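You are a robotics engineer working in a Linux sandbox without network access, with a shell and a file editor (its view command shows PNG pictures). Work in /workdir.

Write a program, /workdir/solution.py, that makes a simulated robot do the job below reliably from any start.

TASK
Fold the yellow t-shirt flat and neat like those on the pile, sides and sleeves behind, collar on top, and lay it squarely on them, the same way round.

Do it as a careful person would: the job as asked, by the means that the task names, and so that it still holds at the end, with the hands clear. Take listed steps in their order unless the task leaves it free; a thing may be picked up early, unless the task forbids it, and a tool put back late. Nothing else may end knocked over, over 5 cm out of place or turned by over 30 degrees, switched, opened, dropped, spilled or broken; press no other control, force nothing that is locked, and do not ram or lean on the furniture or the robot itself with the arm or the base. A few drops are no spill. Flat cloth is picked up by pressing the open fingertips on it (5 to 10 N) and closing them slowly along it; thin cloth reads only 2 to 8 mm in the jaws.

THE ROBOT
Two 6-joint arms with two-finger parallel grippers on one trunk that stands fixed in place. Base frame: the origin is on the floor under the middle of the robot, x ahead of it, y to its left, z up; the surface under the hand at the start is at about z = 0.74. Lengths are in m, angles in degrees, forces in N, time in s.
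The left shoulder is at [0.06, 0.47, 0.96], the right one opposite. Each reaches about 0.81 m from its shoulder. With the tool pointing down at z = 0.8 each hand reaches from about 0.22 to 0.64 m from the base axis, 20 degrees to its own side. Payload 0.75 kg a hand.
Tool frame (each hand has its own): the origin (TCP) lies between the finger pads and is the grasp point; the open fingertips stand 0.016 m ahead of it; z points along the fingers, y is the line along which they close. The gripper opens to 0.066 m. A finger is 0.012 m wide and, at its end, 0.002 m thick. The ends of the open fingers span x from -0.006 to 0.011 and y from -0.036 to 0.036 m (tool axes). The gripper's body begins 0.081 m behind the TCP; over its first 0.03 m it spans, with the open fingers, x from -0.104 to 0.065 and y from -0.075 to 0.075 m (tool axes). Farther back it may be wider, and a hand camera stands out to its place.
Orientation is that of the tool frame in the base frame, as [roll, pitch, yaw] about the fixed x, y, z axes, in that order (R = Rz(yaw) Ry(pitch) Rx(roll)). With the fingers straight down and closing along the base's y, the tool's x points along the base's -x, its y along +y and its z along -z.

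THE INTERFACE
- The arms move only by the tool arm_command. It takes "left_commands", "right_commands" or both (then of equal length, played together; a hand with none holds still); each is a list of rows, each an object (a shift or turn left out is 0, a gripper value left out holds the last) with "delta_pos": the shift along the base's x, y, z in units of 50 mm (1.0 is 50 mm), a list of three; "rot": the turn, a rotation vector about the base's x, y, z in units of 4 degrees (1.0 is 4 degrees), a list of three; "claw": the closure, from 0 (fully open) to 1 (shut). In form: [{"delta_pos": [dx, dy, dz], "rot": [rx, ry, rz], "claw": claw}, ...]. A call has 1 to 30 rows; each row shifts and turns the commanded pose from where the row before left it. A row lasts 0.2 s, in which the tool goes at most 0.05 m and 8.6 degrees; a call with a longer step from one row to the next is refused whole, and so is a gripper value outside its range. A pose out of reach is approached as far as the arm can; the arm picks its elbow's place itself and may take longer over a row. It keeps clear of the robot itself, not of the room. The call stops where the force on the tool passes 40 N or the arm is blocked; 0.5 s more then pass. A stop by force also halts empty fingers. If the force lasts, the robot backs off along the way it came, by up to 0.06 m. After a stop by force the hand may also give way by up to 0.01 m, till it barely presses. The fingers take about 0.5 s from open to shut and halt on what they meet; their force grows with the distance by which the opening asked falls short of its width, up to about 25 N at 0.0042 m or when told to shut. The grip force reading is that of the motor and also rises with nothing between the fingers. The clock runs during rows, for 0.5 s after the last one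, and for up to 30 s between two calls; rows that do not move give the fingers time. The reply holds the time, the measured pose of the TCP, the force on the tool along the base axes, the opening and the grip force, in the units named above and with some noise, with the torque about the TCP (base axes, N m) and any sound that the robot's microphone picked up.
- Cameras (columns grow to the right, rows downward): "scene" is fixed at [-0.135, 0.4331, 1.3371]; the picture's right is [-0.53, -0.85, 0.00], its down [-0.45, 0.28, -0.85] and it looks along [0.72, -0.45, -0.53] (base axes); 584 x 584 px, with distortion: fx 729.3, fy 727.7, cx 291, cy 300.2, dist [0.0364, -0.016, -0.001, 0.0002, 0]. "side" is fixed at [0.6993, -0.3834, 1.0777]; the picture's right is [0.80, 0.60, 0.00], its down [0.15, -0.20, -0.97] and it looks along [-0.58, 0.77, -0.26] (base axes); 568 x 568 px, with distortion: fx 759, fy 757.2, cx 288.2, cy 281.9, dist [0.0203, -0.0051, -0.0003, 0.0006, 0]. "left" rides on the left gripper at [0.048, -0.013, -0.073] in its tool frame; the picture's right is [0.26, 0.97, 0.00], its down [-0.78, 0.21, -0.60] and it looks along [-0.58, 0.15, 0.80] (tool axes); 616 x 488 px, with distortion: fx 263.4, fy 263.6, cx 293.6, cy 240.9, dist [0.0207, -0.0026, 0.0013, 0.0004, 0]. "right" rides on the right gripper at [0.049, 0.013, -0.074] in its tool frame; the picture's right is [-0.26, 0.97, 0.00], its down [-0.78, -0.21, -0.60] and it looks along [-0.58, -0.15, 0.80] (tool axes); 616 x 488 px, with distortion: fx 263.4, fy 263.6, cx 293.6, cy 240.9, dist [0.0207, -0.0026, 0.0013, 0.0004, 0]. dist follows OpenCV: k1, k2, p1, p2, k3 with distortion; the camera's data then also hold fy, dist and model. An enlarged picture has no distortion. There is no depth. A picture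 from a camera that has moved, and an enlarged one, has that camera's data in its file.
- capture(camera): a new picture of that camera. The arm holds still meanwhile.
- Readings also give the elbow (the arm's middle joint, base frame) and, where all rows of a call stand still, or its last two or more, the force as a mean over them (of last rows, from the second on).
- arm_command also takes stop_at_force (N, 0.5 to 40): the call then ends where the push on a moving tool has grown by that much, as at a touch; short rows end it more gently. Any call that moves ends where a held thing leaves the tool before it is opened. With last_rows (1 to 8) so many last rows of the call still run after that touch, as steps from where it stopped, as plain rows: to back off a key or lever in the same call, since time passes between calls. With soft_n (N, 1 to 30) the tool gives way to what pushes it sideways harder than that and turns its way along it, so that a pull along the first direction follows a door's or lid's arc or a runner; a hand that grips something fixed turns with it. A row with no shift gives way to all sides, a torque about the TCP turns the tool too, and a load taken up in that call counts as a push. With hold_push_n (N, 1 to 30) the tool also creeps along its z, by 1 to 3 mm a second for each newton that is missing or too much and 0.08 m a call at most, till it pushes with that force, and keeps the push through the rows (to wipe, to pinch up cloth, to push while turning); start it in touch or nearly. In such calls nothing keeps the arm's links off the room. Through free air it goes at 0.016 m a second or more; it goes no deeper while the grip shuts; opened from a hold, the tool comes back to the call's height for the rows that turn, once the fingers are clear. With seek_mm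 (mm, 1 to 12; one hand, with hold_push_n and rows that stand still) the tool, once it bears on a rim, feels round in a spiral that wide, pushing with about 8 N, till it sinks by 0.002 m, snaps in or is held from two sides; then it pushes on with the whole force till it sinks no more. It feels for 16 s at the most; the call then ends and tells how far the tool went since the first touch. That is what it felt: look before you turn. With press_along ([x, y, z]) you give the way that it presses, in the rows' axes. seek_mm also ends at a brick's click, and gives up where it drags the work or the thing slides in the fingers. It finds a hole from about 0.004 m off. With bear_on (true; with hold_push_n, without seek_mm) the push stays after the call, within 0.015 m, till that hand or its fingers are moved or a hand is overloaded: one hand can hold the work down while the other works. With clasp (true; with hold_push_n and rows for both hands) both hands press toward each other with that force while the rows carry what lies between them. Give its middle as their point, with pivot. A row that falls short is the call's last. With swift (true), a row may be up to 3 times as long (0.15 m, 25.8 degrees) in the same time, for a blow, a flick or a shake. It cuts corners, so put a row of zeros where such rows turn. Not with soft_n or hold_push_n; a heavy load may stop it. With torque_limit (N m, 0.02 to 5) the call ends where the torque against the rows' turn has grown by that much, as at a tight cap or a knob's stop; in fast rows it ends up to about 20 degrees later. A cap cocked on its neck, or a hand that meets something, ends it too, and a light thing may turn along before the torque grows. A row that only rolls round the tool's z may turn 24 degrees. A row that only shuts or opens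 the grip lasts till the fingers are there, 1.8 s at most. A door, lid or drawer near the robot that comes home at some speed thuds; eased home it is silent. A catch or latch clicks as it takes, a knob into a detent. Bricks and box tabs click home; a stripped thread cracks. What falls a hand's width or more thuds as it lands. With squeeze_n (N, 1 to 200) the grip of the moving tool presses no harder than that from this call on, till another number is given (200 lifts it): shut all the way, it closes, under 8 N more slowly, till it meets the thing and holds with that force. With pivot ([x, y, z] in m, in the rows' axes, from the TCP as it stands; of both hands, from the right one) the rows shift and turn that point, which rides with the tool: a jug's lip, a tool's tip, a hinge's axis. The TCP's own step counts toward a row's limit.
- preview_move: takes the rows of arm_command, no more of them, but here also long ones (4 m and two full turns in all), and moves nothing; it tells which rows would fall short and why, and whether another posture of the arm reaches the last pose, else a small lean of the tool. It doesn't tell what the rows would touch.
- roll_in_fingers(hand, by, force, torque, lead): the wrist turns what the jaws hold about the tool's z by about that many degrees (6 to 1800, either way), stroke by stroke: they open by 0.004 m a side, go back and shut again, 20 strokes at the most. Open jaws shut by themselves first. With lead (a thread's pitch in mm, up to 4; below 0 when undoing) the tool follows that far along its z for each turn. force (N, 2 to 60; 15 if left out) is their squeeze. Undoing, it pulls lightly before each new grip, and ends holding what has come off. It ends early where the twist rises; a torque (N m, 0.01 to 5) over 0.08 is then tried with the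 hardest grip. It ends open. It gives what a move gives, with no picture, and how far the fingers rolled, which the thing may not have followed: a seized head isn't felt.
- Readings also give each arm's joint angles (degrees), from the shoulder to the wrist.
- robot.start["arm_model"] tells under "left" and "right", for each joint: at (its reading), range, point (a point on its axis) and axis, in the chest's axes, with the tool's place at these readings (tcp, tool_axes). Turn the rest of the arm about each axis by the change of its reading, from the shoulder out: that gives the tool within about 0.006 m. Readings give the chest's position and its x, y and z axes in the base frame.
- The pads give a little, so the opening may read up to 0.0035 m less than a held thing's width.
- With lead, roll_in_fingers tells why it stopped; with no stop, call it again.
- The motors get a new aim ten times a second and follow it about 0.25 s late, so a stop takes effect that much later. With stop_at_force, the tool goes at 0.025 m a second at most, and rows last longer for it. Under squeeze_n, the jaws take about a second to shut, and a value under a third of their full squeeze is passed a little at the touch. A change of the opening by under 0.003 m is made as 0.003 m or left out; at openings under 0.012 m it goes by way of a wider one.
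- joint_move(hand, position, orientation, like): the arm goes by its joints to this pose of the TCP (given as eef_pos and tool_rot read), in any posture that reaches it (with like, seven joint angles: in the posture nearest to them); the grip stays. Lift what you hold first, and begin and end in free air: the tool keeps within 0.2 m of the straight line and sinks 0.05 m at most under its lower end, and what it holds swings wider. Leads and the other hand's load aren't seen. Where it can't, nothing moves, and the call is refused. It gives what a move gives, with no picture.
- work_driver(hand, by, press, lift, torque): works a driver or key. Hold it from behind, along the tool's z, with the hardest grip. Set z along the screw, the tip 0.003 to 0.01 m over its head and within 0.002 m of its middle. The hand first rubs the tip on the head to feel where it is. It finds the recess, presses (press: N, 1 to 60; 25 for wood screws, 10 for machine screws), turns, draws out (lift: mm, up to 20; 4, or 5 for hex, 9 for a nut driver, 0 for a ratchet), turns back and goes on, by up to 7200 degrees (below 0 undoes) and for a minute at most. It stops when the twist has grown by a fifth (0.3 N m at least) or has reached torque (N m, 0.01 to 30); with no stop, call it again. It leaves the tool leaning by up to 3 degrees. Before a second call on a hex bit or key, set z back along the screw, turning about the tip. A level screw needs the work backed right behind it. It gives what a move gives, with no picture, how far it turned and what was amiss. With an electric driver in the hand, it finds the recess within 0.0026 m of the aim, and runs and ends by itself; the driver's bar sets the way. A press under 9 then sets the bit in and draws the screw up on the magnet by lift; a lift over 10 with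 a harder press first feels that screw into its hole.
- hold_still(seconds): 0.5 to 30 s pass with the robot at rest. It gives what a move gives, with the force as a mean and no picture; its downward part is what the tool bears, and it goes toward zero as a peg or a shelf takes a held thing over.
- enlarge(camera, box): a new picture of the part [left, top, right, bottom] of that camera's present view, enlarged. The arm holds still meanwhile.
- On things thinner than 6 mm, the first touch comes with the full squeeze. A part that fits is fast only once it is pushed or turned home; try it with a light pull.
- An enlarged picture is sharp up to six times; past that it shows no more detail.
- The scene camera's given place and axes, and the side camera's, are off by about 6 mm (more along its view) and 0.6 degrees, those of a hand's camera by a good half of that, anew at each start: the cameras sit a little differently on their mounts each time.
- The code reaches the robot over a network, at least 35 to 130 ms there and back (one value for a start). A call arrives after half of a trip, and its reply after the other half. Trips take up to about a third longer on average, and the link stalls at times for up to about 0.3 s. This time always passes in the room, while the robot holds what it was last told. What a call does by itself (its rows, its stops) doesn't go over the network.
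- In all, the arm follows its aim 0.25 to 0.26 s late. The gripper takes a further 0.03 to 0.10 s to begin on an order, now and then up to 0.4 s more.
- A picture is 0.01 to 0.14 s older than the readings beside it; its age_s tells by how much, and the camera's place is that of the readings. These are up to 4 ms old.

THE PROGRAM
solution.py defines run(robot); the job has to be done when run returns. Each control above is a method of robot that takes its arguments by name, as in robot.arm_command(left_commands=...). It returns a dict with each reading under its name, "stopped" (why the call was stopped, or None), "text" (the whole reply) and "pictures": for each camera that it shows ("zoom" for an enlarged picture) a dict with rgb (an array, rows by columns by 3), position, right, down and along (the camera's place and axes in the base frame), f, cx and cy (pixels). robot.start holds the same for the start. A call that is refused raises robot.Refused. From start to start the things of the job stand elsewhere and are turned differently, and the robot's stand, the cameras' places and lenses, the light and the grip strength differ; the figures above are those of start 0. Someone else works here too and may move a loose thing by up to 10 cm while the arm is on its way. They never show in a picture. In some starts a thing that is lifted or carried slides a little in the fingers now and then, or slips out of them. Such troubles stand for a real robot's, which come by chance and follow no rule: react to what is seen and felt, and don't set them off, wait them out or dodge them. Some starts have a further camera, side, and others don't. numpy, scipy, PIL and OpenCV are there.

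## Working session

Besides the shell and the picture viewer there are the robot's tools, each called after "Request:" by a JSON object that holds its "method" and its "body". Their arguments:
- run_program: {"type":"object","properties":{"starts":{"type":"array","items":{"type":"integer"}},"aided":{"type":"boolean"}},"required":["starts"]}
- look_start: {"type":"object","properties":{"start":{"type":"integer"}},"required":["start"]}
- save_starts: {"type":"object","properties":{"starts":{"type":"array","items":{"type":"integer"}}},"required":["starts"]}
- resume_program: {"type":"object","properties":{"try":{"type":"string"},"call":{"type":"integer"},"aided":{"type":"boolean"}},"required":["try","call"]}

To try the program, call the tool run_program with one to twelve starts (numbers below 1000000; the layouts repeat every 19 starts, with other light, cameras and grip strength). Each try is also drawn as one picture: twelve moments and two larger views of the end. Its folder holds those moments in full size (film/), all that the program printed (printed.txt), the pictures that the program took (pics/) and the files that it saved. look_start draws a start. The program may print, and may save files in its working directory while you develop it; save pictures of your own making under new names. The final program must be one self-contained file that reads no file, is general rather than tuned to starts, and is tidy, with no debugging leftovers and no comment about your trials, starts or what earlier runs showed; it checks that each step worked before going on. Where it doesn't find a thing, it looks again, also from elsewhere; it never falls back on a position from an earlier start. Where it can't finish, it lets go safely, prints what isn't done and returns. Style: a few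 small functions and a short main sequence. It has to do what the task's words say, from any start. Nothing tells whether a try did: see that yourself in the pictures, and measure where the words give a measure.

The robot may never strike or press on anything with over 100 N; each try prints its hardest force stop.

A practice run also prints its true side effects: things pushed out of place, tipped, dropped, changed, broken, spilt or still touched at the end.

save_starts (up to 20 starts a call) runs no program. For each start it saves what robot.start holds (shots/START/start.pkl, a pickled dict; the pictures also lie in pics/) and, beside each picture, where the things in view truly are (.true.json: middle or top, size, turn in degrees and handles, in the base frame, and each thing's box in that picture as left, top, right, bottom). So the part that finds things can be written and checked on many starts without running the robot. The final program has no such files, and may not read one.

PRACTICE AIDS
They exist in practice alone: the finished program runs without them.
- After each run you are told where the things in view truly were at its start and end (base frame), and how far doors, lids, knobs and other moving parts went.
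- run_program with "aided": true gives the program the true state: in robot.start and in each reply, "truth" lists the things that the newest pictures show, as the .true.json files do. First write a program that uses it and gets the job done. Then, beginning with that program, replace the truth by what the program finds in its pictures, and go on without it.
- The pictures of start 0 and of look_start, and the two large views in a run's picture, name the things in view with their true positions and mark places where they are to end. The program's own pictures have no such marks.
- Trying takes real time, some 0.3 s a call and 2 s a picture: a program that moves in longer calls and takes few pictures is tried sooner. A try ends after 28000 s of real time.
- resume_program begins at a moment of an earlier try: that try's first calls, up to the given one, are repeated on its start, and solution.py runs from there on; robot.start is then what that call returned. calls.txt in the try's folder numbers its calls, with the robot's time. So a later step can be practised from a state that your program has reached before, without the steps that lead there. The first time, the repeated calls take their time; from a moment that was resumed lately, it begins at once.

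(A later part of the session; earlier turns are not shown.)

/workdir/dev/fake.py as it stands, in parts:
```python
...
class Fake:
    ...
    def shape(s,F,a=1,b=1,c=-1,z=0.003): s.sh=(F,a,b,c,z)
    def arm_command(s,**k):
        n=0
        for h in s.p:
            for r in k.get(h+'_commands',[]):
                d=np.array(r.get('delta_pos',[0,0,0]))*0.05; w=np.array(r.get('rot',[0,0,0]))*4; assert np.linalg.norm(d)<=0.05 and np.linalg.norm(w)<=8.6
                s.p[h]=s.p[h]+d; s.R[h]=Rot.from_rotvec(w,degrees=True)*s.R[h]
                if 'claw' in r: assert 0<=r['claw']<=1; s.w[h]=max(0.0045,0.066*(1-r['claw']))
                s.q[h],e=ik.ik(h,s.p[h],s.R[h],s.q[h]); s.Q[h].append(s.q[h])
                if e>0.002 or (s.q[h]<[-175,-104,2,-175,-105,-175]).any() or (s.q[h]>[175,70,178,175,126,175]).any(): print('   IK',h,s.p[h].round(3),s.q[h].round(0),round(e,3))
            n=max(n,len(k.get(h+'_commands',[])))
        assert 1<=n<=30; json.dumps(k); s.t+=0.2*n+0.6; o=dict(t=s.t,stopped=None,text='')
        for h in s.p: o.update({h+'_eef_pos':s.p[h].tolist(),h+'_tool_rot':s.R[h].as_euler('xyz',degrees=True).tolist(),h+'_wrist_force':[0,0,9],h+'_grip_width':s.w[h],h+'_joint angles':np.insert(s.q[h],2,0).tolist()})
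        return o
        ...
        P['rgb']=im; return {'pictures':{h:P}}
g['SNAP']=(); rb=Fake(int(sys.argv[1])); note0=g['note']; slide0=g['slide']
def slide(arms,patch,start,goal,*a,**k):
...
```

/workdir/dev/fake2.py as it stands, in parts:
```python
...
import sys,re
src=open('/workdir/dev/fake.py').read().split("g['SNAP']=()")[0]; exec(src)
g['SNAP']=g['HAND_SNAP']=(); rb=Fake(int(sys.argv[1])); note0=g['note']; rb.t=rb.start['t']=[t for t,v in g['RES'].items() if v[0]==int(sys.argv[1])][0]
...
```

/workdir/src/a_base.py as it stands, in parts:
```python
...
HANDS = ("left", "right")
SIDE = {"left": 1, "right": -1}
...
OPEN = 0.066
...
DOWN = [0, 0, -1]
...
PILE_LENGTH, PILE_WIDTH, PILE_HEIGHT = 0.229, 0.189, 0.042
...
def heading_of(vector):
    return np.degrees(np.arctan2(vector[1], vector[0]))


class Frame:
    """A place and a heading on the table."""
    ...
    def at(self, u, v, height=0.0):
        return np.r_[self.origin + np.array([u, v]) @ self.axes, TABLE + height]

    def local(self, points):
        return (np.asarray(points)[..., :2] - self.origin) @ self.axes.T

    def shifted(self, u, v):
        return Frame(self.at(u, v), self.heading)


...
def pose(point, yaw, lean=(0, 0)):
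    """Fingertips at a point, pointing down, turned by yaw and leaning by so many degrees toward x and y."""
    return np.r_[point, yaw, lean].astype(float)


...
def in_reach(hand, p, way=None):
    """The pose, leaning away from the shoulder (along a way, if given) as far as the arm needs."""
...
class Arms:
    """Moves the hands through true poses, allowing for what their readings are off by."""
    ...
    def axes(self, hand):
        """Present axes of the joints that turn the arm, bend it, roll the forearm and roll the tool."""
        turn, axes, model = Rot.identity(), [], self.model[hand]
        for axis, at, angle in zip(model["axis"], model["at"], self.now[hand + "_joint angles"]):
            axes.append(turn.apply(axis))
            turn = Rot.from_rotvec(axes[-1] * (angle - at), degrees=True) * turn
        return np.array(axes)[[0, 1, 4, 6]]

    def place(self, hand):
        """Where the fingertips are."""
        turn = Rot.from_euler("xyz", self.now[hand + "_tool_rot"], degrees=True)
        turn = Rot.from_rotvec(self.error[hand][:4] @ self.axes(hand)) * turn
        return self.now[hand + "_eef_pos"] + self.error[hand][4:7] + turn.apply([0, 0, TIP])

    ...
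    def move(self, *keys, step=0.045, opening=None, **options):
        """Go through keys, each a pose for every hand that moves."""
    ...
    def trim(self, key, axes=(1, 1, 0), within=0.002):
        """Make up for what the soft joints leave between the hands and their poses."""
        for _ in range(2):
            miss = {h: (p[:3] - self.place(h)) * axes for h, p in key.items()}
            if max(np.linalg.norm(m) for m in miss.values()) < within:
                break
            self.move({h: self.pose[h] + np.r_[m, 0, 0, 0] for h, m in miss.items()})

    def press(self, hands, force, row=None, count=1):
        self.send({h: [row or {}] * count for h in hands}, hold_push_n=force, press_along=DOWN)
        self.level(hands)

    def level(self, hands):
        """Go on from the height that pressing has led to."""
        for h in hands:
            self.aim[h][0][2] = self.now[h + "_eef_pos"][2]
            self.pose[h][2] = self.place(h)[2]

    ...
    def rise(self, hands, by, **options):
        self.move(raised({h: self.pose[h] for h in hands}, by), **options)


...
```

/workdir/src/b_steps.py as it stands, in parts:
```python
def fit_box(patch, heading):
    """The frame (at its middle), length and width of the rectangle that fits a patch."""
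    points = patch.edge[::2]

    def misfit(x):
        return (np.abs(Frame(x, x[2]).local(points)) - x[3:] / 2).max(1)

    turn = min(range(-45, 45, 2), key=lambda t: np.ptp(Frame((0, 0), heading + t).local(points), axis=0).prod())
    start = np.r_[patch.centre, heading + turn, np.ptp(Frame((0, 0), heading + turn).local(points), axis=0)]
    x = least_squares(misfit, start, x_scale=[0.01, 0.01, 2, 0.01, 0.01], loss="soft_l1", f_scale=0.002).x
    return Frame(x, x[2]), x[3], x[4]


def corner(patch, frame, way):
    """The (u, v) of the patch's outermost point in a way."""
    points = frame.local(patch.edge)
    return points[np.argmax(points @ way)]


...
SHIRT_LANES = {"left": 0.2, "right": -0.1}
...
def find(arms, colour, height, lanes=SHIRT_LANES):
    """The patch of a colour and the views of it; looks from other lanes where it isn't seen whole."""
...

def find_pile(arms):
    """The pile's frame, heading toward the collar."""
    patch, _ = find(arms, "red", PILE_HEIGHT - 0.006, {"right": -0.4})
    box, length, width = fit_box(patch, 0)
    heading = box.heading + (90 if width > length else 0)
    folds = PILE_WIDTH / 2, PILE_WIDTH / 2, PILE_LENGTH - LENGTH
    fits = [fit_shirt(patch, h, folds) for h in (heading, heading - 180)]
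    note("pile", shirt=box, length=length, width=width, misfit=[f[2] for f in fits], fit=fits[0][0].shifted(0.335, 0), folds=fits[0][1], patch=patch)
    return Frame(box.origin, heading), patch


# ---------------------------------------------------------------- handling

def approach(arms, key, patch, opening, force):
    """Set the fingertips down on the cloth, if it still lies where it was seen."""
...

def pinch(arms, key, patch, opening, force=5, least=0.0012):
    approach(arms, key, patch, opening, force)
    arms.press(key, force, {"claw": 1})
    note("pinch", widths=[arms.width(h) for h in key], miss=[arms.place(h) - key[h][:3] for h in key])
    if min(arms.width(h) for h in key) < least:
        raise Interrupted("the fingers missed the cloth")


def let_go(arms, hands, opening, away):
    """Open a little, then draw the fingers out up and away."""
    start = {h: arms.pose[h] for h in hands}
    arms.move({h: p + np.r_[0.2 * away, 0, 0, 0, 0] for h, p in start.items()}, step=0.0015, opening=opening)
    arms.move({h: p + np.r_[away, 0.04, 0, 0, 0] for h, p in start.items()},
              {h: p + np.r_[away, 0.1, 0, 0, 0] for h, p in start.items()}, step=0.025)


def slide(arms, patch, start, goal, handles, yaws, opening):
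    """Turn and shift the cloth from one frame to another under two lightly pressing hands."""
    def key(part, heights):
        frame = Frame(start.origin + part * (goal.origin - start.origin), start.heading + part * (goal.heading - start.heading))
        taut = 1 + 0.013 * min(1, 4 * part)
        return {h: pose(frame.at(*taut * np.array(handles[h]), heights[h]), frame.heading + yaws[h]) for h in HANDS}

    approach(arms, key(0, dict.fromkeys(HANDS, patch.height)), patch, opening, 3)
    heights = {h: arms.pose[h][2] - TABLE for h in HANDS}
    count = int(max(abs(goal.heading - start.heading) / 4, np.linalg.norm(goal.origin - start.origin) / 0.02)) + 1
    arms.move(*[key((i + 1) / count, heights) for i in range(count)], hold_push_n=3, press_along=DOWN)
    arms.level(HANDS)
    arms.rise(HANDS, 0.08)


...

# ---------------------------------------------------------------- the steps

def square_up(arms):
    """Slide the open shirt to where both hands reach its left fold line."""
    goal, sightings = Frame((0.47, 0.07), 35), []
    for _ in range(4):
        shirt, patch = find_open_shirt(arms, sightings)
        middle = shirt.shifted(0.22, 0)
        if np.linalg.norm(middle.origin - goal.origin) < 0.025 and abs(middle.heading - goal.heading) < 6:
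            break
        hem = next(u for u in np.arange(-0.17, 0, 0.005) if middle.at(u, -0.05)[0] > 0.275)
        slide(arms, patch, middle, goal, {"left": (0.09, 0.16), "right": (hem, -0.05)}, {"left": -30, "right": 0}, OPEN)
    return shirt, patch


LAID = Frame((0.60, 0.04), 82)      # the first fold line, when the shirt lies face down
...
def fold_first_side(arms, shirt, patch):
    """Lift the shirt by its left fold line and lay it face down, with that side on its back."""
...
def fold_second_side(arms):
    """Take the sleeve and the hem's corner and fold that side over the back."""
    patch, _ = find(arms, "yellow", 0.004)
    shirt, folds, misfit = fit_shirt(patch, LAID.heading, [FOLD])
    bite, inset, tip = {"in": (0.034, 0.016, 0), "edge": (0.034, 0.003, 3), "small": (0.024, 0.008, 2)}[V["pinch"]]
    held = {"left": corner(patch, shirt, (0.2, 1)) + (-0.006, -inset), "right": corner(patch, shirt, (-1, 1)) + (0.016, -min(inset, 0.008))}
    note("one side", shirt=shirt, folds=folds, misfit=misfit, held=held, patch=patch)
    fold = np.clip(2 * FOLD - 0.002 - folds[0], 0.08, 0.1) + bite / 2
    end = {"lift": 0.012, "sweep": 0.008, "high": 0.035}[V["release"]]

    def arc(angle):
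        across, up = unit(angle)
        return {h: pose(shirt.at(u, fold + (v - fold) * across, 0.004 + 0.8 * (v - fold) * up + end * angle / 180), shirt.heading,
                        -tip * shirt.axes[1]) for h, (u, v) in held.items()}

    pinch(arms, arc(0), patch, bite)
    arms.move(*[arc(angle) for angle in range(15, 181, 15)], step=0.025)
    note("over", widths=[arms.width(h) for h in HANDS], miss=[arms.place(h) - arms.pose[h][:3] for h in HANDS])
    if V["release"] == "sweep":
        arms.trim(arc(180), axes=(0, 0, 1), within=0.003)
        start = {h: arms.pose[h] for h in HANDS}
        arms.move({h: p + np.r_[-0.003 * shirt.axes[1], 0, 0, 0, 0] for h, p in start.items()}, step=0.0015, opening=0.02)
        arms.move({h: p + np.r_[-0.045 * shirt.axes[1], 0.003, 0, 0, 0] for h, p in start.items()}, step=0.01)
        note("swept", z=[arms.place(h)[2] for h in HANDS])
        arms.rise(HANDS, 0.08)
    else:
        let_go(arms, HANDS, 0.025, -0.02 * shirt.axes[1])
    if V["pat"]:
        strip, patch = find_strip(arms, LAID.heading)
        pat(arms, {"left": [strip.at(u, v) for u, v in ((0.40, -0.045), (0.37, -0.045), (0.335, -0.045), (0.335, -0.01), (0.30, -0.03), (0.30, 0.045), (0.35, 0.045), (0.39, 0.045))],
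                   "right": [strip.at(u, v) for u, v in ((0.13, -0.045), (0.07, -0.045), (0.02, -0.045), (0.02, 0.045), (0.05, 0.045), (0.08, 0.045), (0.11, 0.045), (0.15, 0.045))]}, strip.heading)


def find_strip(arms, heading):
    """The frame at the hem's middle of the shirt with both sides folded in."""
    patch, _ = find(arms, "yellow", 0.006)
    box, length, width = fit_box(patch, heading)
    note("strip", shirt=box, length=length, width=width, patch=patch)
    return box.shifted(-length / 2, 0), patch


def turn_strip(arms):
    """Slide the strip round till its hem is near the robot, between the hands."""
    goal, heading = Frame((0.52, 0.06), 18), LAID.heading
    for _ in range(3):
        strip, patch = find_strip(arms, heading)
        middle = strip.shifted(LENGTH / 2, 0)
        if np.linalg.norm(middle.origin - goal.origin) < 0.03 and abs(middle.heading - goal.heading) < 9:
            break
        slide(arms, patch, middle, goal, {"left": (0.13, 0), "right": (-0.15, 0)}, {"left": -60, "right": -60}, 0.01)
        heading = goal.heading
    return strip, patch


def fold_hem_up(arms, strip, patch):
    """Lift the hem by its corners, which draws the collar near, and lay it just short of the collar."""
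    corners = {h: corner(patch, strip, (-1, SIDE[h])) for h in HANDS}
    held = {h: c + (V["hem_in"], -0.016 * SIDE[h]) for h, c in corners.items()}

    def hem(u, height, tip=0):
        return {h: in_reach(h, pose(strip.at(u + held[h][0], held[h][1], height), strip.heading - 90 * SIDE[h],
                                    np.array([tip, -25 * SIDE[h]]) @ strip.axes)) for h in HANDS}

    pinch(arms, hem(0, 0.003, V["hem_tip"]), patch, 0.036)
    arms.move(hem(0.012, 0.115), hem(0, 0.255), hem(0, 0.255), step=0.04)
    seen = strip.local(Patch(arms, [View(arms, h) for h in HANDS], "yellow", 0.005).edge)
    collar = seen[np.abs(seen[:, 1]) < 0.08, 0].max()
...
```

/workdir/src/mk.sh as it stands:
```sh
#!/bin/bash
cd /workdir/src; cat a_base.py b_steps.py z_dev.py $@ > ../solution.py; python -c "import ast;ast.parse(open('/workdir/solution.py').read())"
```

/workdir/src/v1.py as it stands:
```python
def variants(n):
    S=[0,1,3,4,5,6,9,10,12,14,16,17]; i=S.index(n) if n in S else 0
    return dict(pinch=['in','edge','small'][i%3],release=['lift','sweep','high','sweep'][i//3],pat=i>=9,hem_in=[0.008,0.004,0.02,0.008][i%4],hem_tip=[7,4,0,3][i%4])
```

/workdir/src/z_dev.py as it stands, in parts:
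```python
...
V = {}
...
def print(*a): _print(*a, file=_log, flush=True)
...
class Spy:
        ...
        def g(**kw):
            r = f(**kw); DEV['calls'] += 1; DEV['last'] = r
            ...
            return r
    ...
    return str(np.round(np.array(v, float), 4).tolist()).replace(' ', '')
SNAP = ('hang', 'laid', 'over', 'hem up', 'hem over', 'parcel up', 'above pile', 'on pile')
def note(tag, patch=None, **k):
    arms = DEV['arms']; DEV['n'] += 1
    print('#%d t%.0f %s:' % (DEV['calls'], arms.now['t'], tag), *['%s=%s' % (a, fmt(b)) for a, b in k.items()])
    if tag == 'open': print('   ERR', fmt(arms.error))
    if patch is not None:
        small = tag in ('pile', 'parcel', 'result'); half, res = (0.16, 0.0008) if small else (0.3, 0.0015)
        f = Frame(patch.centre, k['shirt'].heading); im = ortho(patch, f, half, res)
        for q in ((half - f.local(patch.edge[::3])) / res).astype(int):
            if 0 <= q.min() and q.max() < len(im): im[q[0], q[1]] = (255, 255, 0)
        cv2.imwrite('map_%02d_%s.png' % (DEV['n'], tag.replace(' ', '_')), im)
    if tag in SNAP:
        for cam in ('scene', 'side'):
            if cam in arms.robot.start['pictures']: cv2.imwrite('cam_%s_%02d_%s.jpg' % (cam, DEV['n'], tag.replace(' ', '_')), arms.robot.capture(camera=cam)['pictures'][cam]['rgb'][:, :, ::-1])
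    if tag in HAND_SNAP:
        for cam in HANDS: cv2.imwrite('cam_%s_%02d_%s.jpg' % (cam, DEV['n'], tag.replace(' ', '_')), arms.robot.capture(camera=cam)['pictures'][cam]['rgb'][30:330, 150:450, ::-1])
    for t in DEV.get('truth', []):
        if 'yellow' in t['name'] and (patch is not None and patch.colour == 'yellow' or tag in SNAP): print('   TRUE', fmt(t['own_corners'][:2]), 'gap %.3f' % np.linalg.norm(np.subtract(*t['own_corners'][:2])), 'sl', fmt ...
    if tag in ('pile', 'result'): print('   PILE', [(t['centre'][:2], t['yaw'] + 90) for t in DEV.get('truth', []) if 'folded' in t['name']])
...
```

View /workdir/pics/m.png

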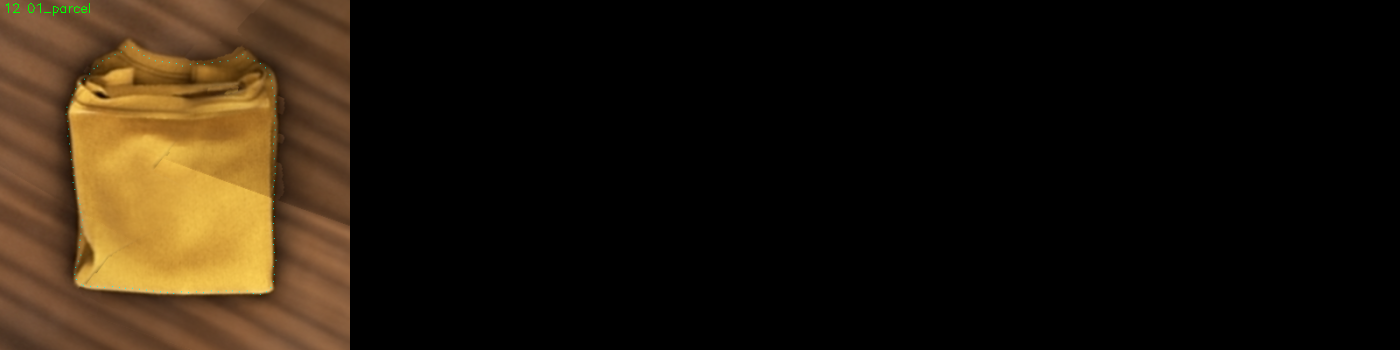

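```bash
cd /workdir && cp src/b_steps.py src/b_old.py && python - <<'E'
p='src/b_steps.py'; s=open(p).read()
def cut(a,b): 
    global s
    i=s.index(a); j=s.index(b,i) if b else len(s); return i,j
i,j=cut('def find_pile','# ---------------------------------------------------------------- handling')
s=s[:i]+'''def find_box(arms, colour, height, heading, lanes=SHIRT_LANES):
    """The rectangle that a patch of this colour fills, and the patch."""
    patch, _ = find(arms, colour, height, lanes)
    box = fit_box(patch, heading)
    note({0.006: "strip", 0.014: "parcel"}.get(height, "pile" if colour == "red" else "result"), shirt=box, length=box.length, width=box.width, patch=patch)
    return box, patch


'''+s[j:]
s=s.replace('''    return Frame(x, x[2]), x[3], x[4]
''','''    box = Frame(x, x[2])
    box.length, box.width = x[3:]
    return box
''')
i,j=cut('def slide(','# ---------------------------------------------------------------- the steps')
s=s[:i]+'''def slide(arms, patch, keys, opening):
    """Set the fingertips down at the first key and draw them through the others, pressing lightly."""
    approach(arms, keys[0], patch, opening, 3)
    arms.move(*[{h: np.r_[p[:2], arms.pose[h][2], p[3:]] for h, p in key.items()} for key in keys[1:]],
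              hold_push_n=3, press_along=DOWN)
    note("slid", z=[arms.place(h)[2] for h in keys[0]], f=[arms.now[h + "_wrist_force"] for h in keys[0]])
    arms.level(keys[0])
    arms.rise(keys[0], 0.1)


def drag(arms, patch, start, goal, handles, yaws, opening):
    """Turn and shift the cloth from one frame to another under both hands, which keep it taut."""
    shift, turn = goal.origin - start.origin, goal.heading - start.heading
    keys = []
    for part in np.linspace(0, 1, int(max(abs(turn) / 4, np.linalg.norm(shift) / 0.02)) + 2):
        frame, taut = Frame(start.origin + part * shift, start.heading + part * turn), 1 + 0.013 * min(1, 4 * part)
        keys.append({h: pose(frame.at(*taut * np.array(handles[h]), patch.height), frame.heading + yaws[h]) for h in HANDS})
    slide(arms, patch, keys, opening)


def push(arms, patch, pile, goal):
    """Push the pile toward a goal by the foot of one edge, with the right hand's open fingers."""
    turn = goal.heading - pile.heading
    way = Frame(pile.origin, pile.heading + turn / 2).local(goal.origin)
    axis = int(abs(way[1]) > min(abs(way[0]), 0.04))
    ahead, far = np.eye(2)[axis] * np.sign(way[axis]), abs(way[axis])
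    aside = np.array([-ahead[1], ahead[0]])
    slant, turn = np.clip(way @ aside / far, -V["slant"], V["slant"]), np.clip(turn, -180 * far, 180 * far)
    half = np.array([PILE_LENGTH, PILE_WIDTH]) / 2
    offset = -half[axis] * slant - 0.08 ** 2 * np.radians(turn) / far       # where the push has to bear
    spot = -half[axis] * ahead + np.clip(offset, 0.04 - half[1 - axis], half[1 - axis] - 0.04) * aside
    lean = np.clip((pile.at(*spot)[0] - 0.27) * 250, 0, 18) if ahead[0] > 0 else 18

    def key(frame, gap):
        return {"right": in_reach("right", pose(frame.at(*spot - gap * ahead), frame.heading + heading_of(ahead), lean * ahead @ frame.axes), ahead @ frame.axes)}

    frames, count = [pile], int(far / 0.015) + 1
    for _ in range(count):
        step = Frame(frames[-1].origin, frames[-1].heading + turn / count / 2).at(*(ahead + slant * aside) * far / count)
        frames.append(Frame(step, frames[-1].heading + turn / count))
    note("push", axis=ahead, far=far, slant=slant, turn=turn, spot=spot, goal=frames[-1])
    slide(arms, patch, [key(pile, 0.03)] + [key(frame, 0) for frame in frames] + [key(frames[-1], 0.035)], OPEN)
    return frames[-1]


def pat(arms, spots, yaws, opening=OPEN):
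    """Press the cloth flat with the fingertips, each hand at its spots."""
    keys = [{h: pose(point + [0, 0, up], yaws[h]) for h, point in zip(spots, points)}
            for points in zip(*spots.values()) for up in (0.05, 0.01, 0, 0, 0.04, 0.07)]
    arms.move(keys[0], opening=opening)
    arms.move(*keys[1:])


def both(frame, u, half, height, yaw, tip, lean):
    """The hands side by side across a frame that heads away from the robot, leaning toward each other."""
    return {h: in_reach(h, pose(frame.at(u, SIDE[h] * half, height), frame.heading + SIDE[h] * yaw,
                                np.array([tip, -SIDE[h] * lean]) @ frame.axes), frame.axes[0]) for h in HANDS}


'''+s[j:]
s=s.replace('slide(arms, patch, middle, goal, {"left": (0.09','drag(arms, patch, middle, goal, {"left": (0.09')
i,j=cut('    if V["release"] == "sweep":',None)
s=s[:i]+'''    let_go(arms, HANDS, 0.025, -0.02 * shirt.axes[1])


def crease_sides(arms):
    strip, _ = find_box(arms, "yellow", 0.006, LAID.heading)
    v = strip.width / 2 - 0.009
    spots = [(-0.17, v), (-0.148, v), (-0.126, v), (-0.06, v), (-0.145, -v), (-0.167, -v)]
    pat(arms, {"right": [strip.at(u, v, -V["crease"]) for u, v in spots],
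               "left": [strip.at(u, v, -V["crease"]) for u, v in [(0.07, v), (0.092, v), (0.114, v), (0.155, v), (0.12, -v), (0.15, -v)]]},
        dict.fromkeys(HANDS, strip.heading - 90))


def turn_strip(arms):
    """Slide the strip round till its collar is near the robot, between the hands."""
    goal, heading = Frame((0.417, 0.02), 180), LAID.heading
    for _ in range(3):
        strip, patch = find_box(arms, "yellow", 0.006, heading)
        if np.linalg.norm(strip.origin - goal.origin) < 0.02 and abs(strip.heading - goal.heading) < 7:
            break
        drag(arms, patch, strip, Frame(goal.origin, goal.heading + (2 if heading < 100 else 0)), {"left": (0.125, 0), "right": (-0.125, 0)}, {"left": -90, "right": -180}, 0.01)
        heading = goal.heading
    return strip, patch


def fold_hem_up(arms, strip, patch):
    """Lift the hem by its sides, which draws the collar along, and lay it just short of the collar."""
    left, right = (strip.at(*corner(patch, strip, (-1, -SIDE[h]))) for h in HANDS)
    hem = Frame((left + right) / 2, strip.heading - 180)
    half = np.ptp(hem.local([left, right])[:, 1]) / 2 - V["inset"]
    roll, tip = V["roll"], 27
    pinch(arms, both(hem, -0.018, half, 0.004, 0, 15, V["lean"]), patch, 0.036, least=0, steps=V["steps"])
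    half += 0.002

    def key(back, height, part, out=0):
        return both(hem, -0.018 - back, half + out, height, -roll * part, tip, V["lean"] + (27 - V["lean"]) * min(1, 4 * part))

    arms.move(key(0.02, 0.115, 0.25), key(0.05, 0.255, 0.5), step=0.04)
    note("hem up", hem=hem, widths=[arms.width(h) for h in HANDS], miss=[arms.place(h) - arms.pose[h][:3] for h in HANDS])
    end = 0.05 + 0.275 - 0.055
    arms.move(*[key(end - short, height, part) for short, height, part in
                ((0.2, 0.215, 0.55), (0.135, 0.185, 0.65), (0.075, 0.14, 0.75), (0.02, 0.07, 0.9), (0, 0.028, 1))], step=0.028)
    note("hem over", widths=[arms.width(h) for h in HANDS], miss=[arms.place(h) - arms.pose[h][:3] for h in HANDS])
    arms.move(key(end, 0.028, 1, 0.004), step=0.0015, opening=0.028)
    arms.move(key(end, 0.04, 1, 0.04), key(end, 0.13, 1, 0.06), step=0.025)


def move_pile(arms, goal, near, colour, height, within):
    for _ in range(4):
        pile, patch = find_box(arms, colour, height, near.heading, {"right": near.origin[1]})
        if np.linalg.norm(pile.origin - goal.origin) < within and abs(pile.heading - goal.heading) < 10:
            break
        near = push(arms, patch, pile, goal)
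    return pile


def lay_on_pile(arms, pile):
    """Lift the parcel by its fold, set its collar on the pile's and draw it over, face up."""
    box, patch = find_box(arms, "yellow", 0.014, 0)
    fold = box.length / 2 - 0.012
    half = box.width / 2 - 0.016
    pinch(arms, both(box, fold, half, 0.008, -90, -5, 30), patch, 0.04, least=0)
    half += 0.002

    def key(frame, u, height):
        return both(frame, u, half, height, -90, 0, 30)

    arms.move(key(box, fold - 0.025, 0.1), key(box, fold - 0.08, 0.19), key(box, fold - 0.1, 0.3), step=0.035)
    note("parcel up", widths=[arms.width(h) for h in HANDS], miss=[arms.place(h) - arms.pose[h][:3] for h in HANDS])
    top, end = PILE_HEIGHT, 0.012 - pile.length / 2
    arms.move(key(pile, 0.125, top + 0.255), step=0.03)
    arms.move(key(pile, 0.125, top + 0.215), step=0.03)
    arms.trim(key(pile, 0.125, top + 0.215), axes=(1, 1, 1), within=0.008)
    note("above pile", widths=[arms.width(h) for h in HANDS], miss=[arms.place(h) - key(pile, 0.125, top + 0.215)[h][:3] for h in HANDS])
    arms.move(key(pile, 0.105, top + 0.185), key(pile, 0, top + 0.125), key(pile, end + 0.035, top + 0.05), step=0.025)
    note("pile mid", miss=[arms.place(h) - arms.pose[h][:3] for h in HANDS])
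    arms.move({h: p + np.r_[arms.pose[h][:3] - arms.place(h), 0, 0, 0] * [1, 1, 0.5, 0, 0, 0] for h, p in key(pile, end, top + 0.014).items()}, step=0.02)
    note("on pile", widths=[arms.width(h) for h in HANDS], miss=[arms.place(h) - key(pile, end, top + 0.014)[h][:3] for h in HANDS])
    let_go(arms, HANDS, 0.03, -0.02 * pile.axes[0])
    arms.move(REST)


REST = {"left": pose((0.36, 0.3, 1.05), -20)}


def run(robot):
    arms = Arms(robot)
    shirt, patch = square_up(arms)
    fold_first_side(arms, shirt, patch)
    fold_second_side(arms)
    if V["crease"] is not None:
        crease_sides(arms)
    strip, patch = turn_strip(arms)
    fold_hem_up(arms, strip, patch)
    box, _ = find_box(arms, "yellow", 0.014, 0)
    arms.move(REST)
    if V["ppat"]:
        pat(arms, {"right": [box.at(box.length / 2 - 0.014, v, 0.002) for v in (-0.048, -0.02, 0.015, 0.048)]}, {"right": box.heading})
        arms.rise(["right"], 0.05)
    red = "red", PILE_HEIGHT - 0.006
    home, patch = find_box(arms, *red, 0, {"right": -0.4})
    goal = Frame((0.355, box.at(0, -box.width / 2)[1] - 0.12), 3)
    pile = move_pile(arms, goal, push(arms, patch, home, goal), *red, 0.022)
    lay_on_pile(arms, pile)
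    yellow = "yellow", PILE_HEIGHT + 0.016
    box, _ = find_box(arms, *yellow, pile.heading, {"right": pile.origin[1]})
    pat(arms, {"right": [box.at(0.016 - box.length / 2, v, PILE_HEIGHT + 0.004) for v in (-0.048, -0.02, 0.015, 0.048)]}, {"right": box.heading})
    arms.rise(["right"], 0.05)
    move_pile(arms, home, pile, *yellow, 0.02)
'''
s=s.replace('''def pinch(arms, key, patch, opening, force=5, least=0.0012):
    approach(arms, key, patch, opening, force)
''','''def pinch(arms, key, patch, opening, force=5, least=0.0012, steps=()):
    approach(arms, key, patch, opening, force)
    for width in steps:
        arms.press(key, force, {"claw": 1 - width / OPEN}, 4)
''')
s=s.replace('''    end = {"lift": 0.012, "sweep": 0.008, "high": 0.035}[V["release"]]
''','').replace('+ end * angle / 180','+ 0.012 * angle / 180')
open(p,'w').write(s)
p='src/z_dev.py'; s=open(p).read()
s=s.replace("SNAP = ('hang', 'laid', 'over', 'hem up', 'hem over', 'parcel up', 'above pile', 'on pile')","SNAP = ('hem up', 'hem over', 'parcel up', 'above pile', 'pile mid', 'on pile')")
s=s.replace("f = Frame(patch.centre, k['shirt'].heading);","f = Frame(patch.centre, k['shirt'].heading + (180 if tag == 'parcel' else 0));")
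open(p,'w').write(s)
open('src/v1.py','w').write('''def variants(n):
    S=[2,7,8,11,13,15,18,0,4,5,10,17]; i=S.index(n) if n in S else 0
    return dict(pinch=['edge','small'][i%2],crease=[0,0,None,0,0.006,None,0.006,0,0.006,0,0.006,0][i],roll=[130,130,130,0,130,130,0,130,130,130,130,70][i],
        ppat=i%3!=0,lean=[13,20][i//2%2],steps=[(),(0.02,)][i//4%2 or i//2%2],inset=[0.008,0.012,0.005][i%3],slant=[0.5,0.35][i%2])
''')
p='dev/fake.py'; s=open(p).read()
s=s[:s.index("g['SNAP']=()")]+'''g['SNAP']=(); rb=Fake(int(sys.argv[1])); note0=g['note']; drag0=g['drag']; on=[0]
def drag(arms,patch,start,goal,*a,**k):
    drag0(arms,patch,start,goal,*a,**k); F=rb.sh[0]; o=goal.at(*start.local(F.origin)); rb.shape(Frame(o,F.heading+goal.heading-start.heading),*rb.sh[1:])
def note(tag,**k):
    note0(tag,**k); F=rb.sh[0]; rb.tag=tag
    if tag=='laid': rb.shape(g['LAID'].shifted(-0.212,0.082),0.09)
    if tag=='over': rb.shape(F,0.09,0.09)
    if tag=='hem over': rb.shape(F.shifted(-0.097,0),0.09,0.09,0.222,0.012)
    if tag=='push': on.append(k['goal'])
    if tag=='slid' and len(on)>1: rb.pile=on.pop()
    if tag=='on pile': on[0]=1
    if on[0]: rb.shape(rb.pile.shifted(-0.3375,0),0.097,0.097,0.22,0.058)
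g['note']=note; g['drag']=drag
g['run'](rb)
for h in rb.Q: print(h,np.min(rb.Q[h],0).round(0),np.max(rb.Q[h],0).round(0),'t',round(rb.t))
'''
s=s.replace("print('   IK',h,","print('   IK',getattr(s,'tag',''),h,")
open(p,'w').write(s)
E
src/mk.sh v1.py; cd dev; python fake.py 2 | awk 'NR%4==1 || /^left|^right|EXC/' | tail -20; grep -v ERR /tmp/fk/log.txt | cut -c1-170 | tail -32
```

```text
left [  21.  -17.   45. -152.    5.  -80.] [ 71.  63. 133.  37. 112. 155.] t 213
right [ -46.  -18.   45. -149.    4. -152.] [ 70.  65. 150.  65. 112. 149.] t 213
#47 t45 one side: shirt=(0.491 -0.159 82.2) folds=[0.087] misfit=0.0018 held=[[0.3366,0.2573],[0.0165,0.1617]]
#53 t52 pinch: widths=[0.0045,0.0045] miss=[[0.0,0.0,0.004],[-0.0,0.0,0.004]]
#54 t57 over: widths=[0.0045,0.0045] miss=[[0.0,0.0,0.0],[-0.0,-0.0,-0.0]]
#65 t66 strip: shirt=(0.519 0.058 82.0) length=0.4352 width=0.1763
#77 t83 strip: shirt=(0.519 0.058 82.0) length=0.4352 width=0.1763
#83 t95 slid: z=[0.75,0.75] f=[[0.0,0.0,9.0],[0.0,0.0,9.0]]
#93 t103 strip: shirt=(0.416 0.021 182.0) length=0.4335 width=0.1774
#99 t109 pinch: widths=[0.0045,0.0045] miss=[[0.0,0.0,0.004],[-0.0,0.0,0.004]]
#100 t112 hem up: hem=(0.632 0.029 2.0) widths=[0.0045,0.0045] miss=[[-0.0,-0.0,0.0],[0.0,-0.0,-0.0]]
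#101 t115 hem over: widths=[0.0045,0.0045] miss=[[-0.0,0.0,-0.0],[-0.0,0.0,0.0]]
#112 t125 parcel: shirt=(0.402 0.021 2.0) length=0.2138 width=0.1772
#119 t131 pile: shirt=(0.330 -0.563 6.0) length=0.216 width=0.1868
   PILE []
#119 t131 push: axis=[0.0,1.0] far=0.372 slant=-0.146 turn=-3.0494 spot=[-0.0147,-0.0945] goal=(0.355 -0.188 3.0)
#124 t143 slid: z=[0.744] f=[[0.0,0.0,9.0]]
#131 t149 pile: shirt=(0.350 -0.188 3.1) length=0.2158 width=0.1865
   PILE []
#140 t153 parcel: shirt=(0.402 0.021 2.0) length=0.2139 width=0.1771
#146 t160 pinch: widths=[0.0045,0.0045] miss=[[0.0,0.0,0.004],[-0.0,0.0,0.004]]
#147 t162 parcel up: widths=[0.0045,0.0045] miss=[[-0.0,-0.0,0.0],[0.0,-0.0,-0.0]]
#149 t166 above pile: widths=[0.0045,0.0045] miss=[[0.0,0.0,0.0],[-0.0,0.0,0.0]]
#150 t168 pile mid: miss=[[0.0,-0.0,0.0],[-0.0,0.0,0.0]]
#151 t170 on pile: widths=[0.0045,0.0045] miss=[[-0.0,0.0,-0.0],[0.0,-0.0,-0.0]]
#160 t181 result: shirt=(0.347 -0.188 3.1) length=0.2162 width=0.191
   PILE []
#169 t193 result: shirt=(0.347 -0.188 3.1) length=0.2161 width=0.1912
   PILE []
#169 t193 push: axis=[-0.0,-1.0] far=0.3724 slant=-0.1259 turn=2.9505 spot=[0.011,0.0945] goal=(0.330 -0.563 6.0)
#174 t206 slid: z=[0.744] f=[[0.0,0.0,9.0]]
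#181 t213 result: shirt=(0.322 -0.564 6.2) length=0.2158 width=0.1911
   PILE []
wall 10
```

```bash
cd /workdir; ls; ls src dev; wc -l src/*.py; cat src/mk.sh
```

```text
dev
pics
runs
shots
solution.py
src
start0
dev:
all.pkl
cal0.py
cal1.pkl
cal1.py
cal2.py
cal3.pkl
cal3.py
cov.py
crop.py
e1.py
e10.py
e11.py
e12.py
e2.py
e3.py
e3b.py
e4.py
e5.py
e6.py
e7.py
e8.py
e9.py
fake.py
fake2.py
ik.py
lib0.py
maps.py
mkres.py
mont.py
orth.py
seg0.py
show.py
t1.py
vis.py

src:
a_base.py
b_old.py
b_steps.py
mk.sh
res.py
v1.py
x1.py
x2.py
x3.py
z_dev.py
  334 src/a_base.py
  287 src/b_old.py
  326 src/b_steps.py
   11 src/res.py
    4 src/v1.py
  106 src/x1.py
   33 src/x2.py
   33 src/x3.py
   76 src/z_dev.py
 1210 total
#!/bin/bash
cd /workdir/src; cat a_base.py b_steps.py z_dev.py $@ > ../solution.py; python -c "import ast;ast.parse(open('/workdir/solution.py').read())"
```

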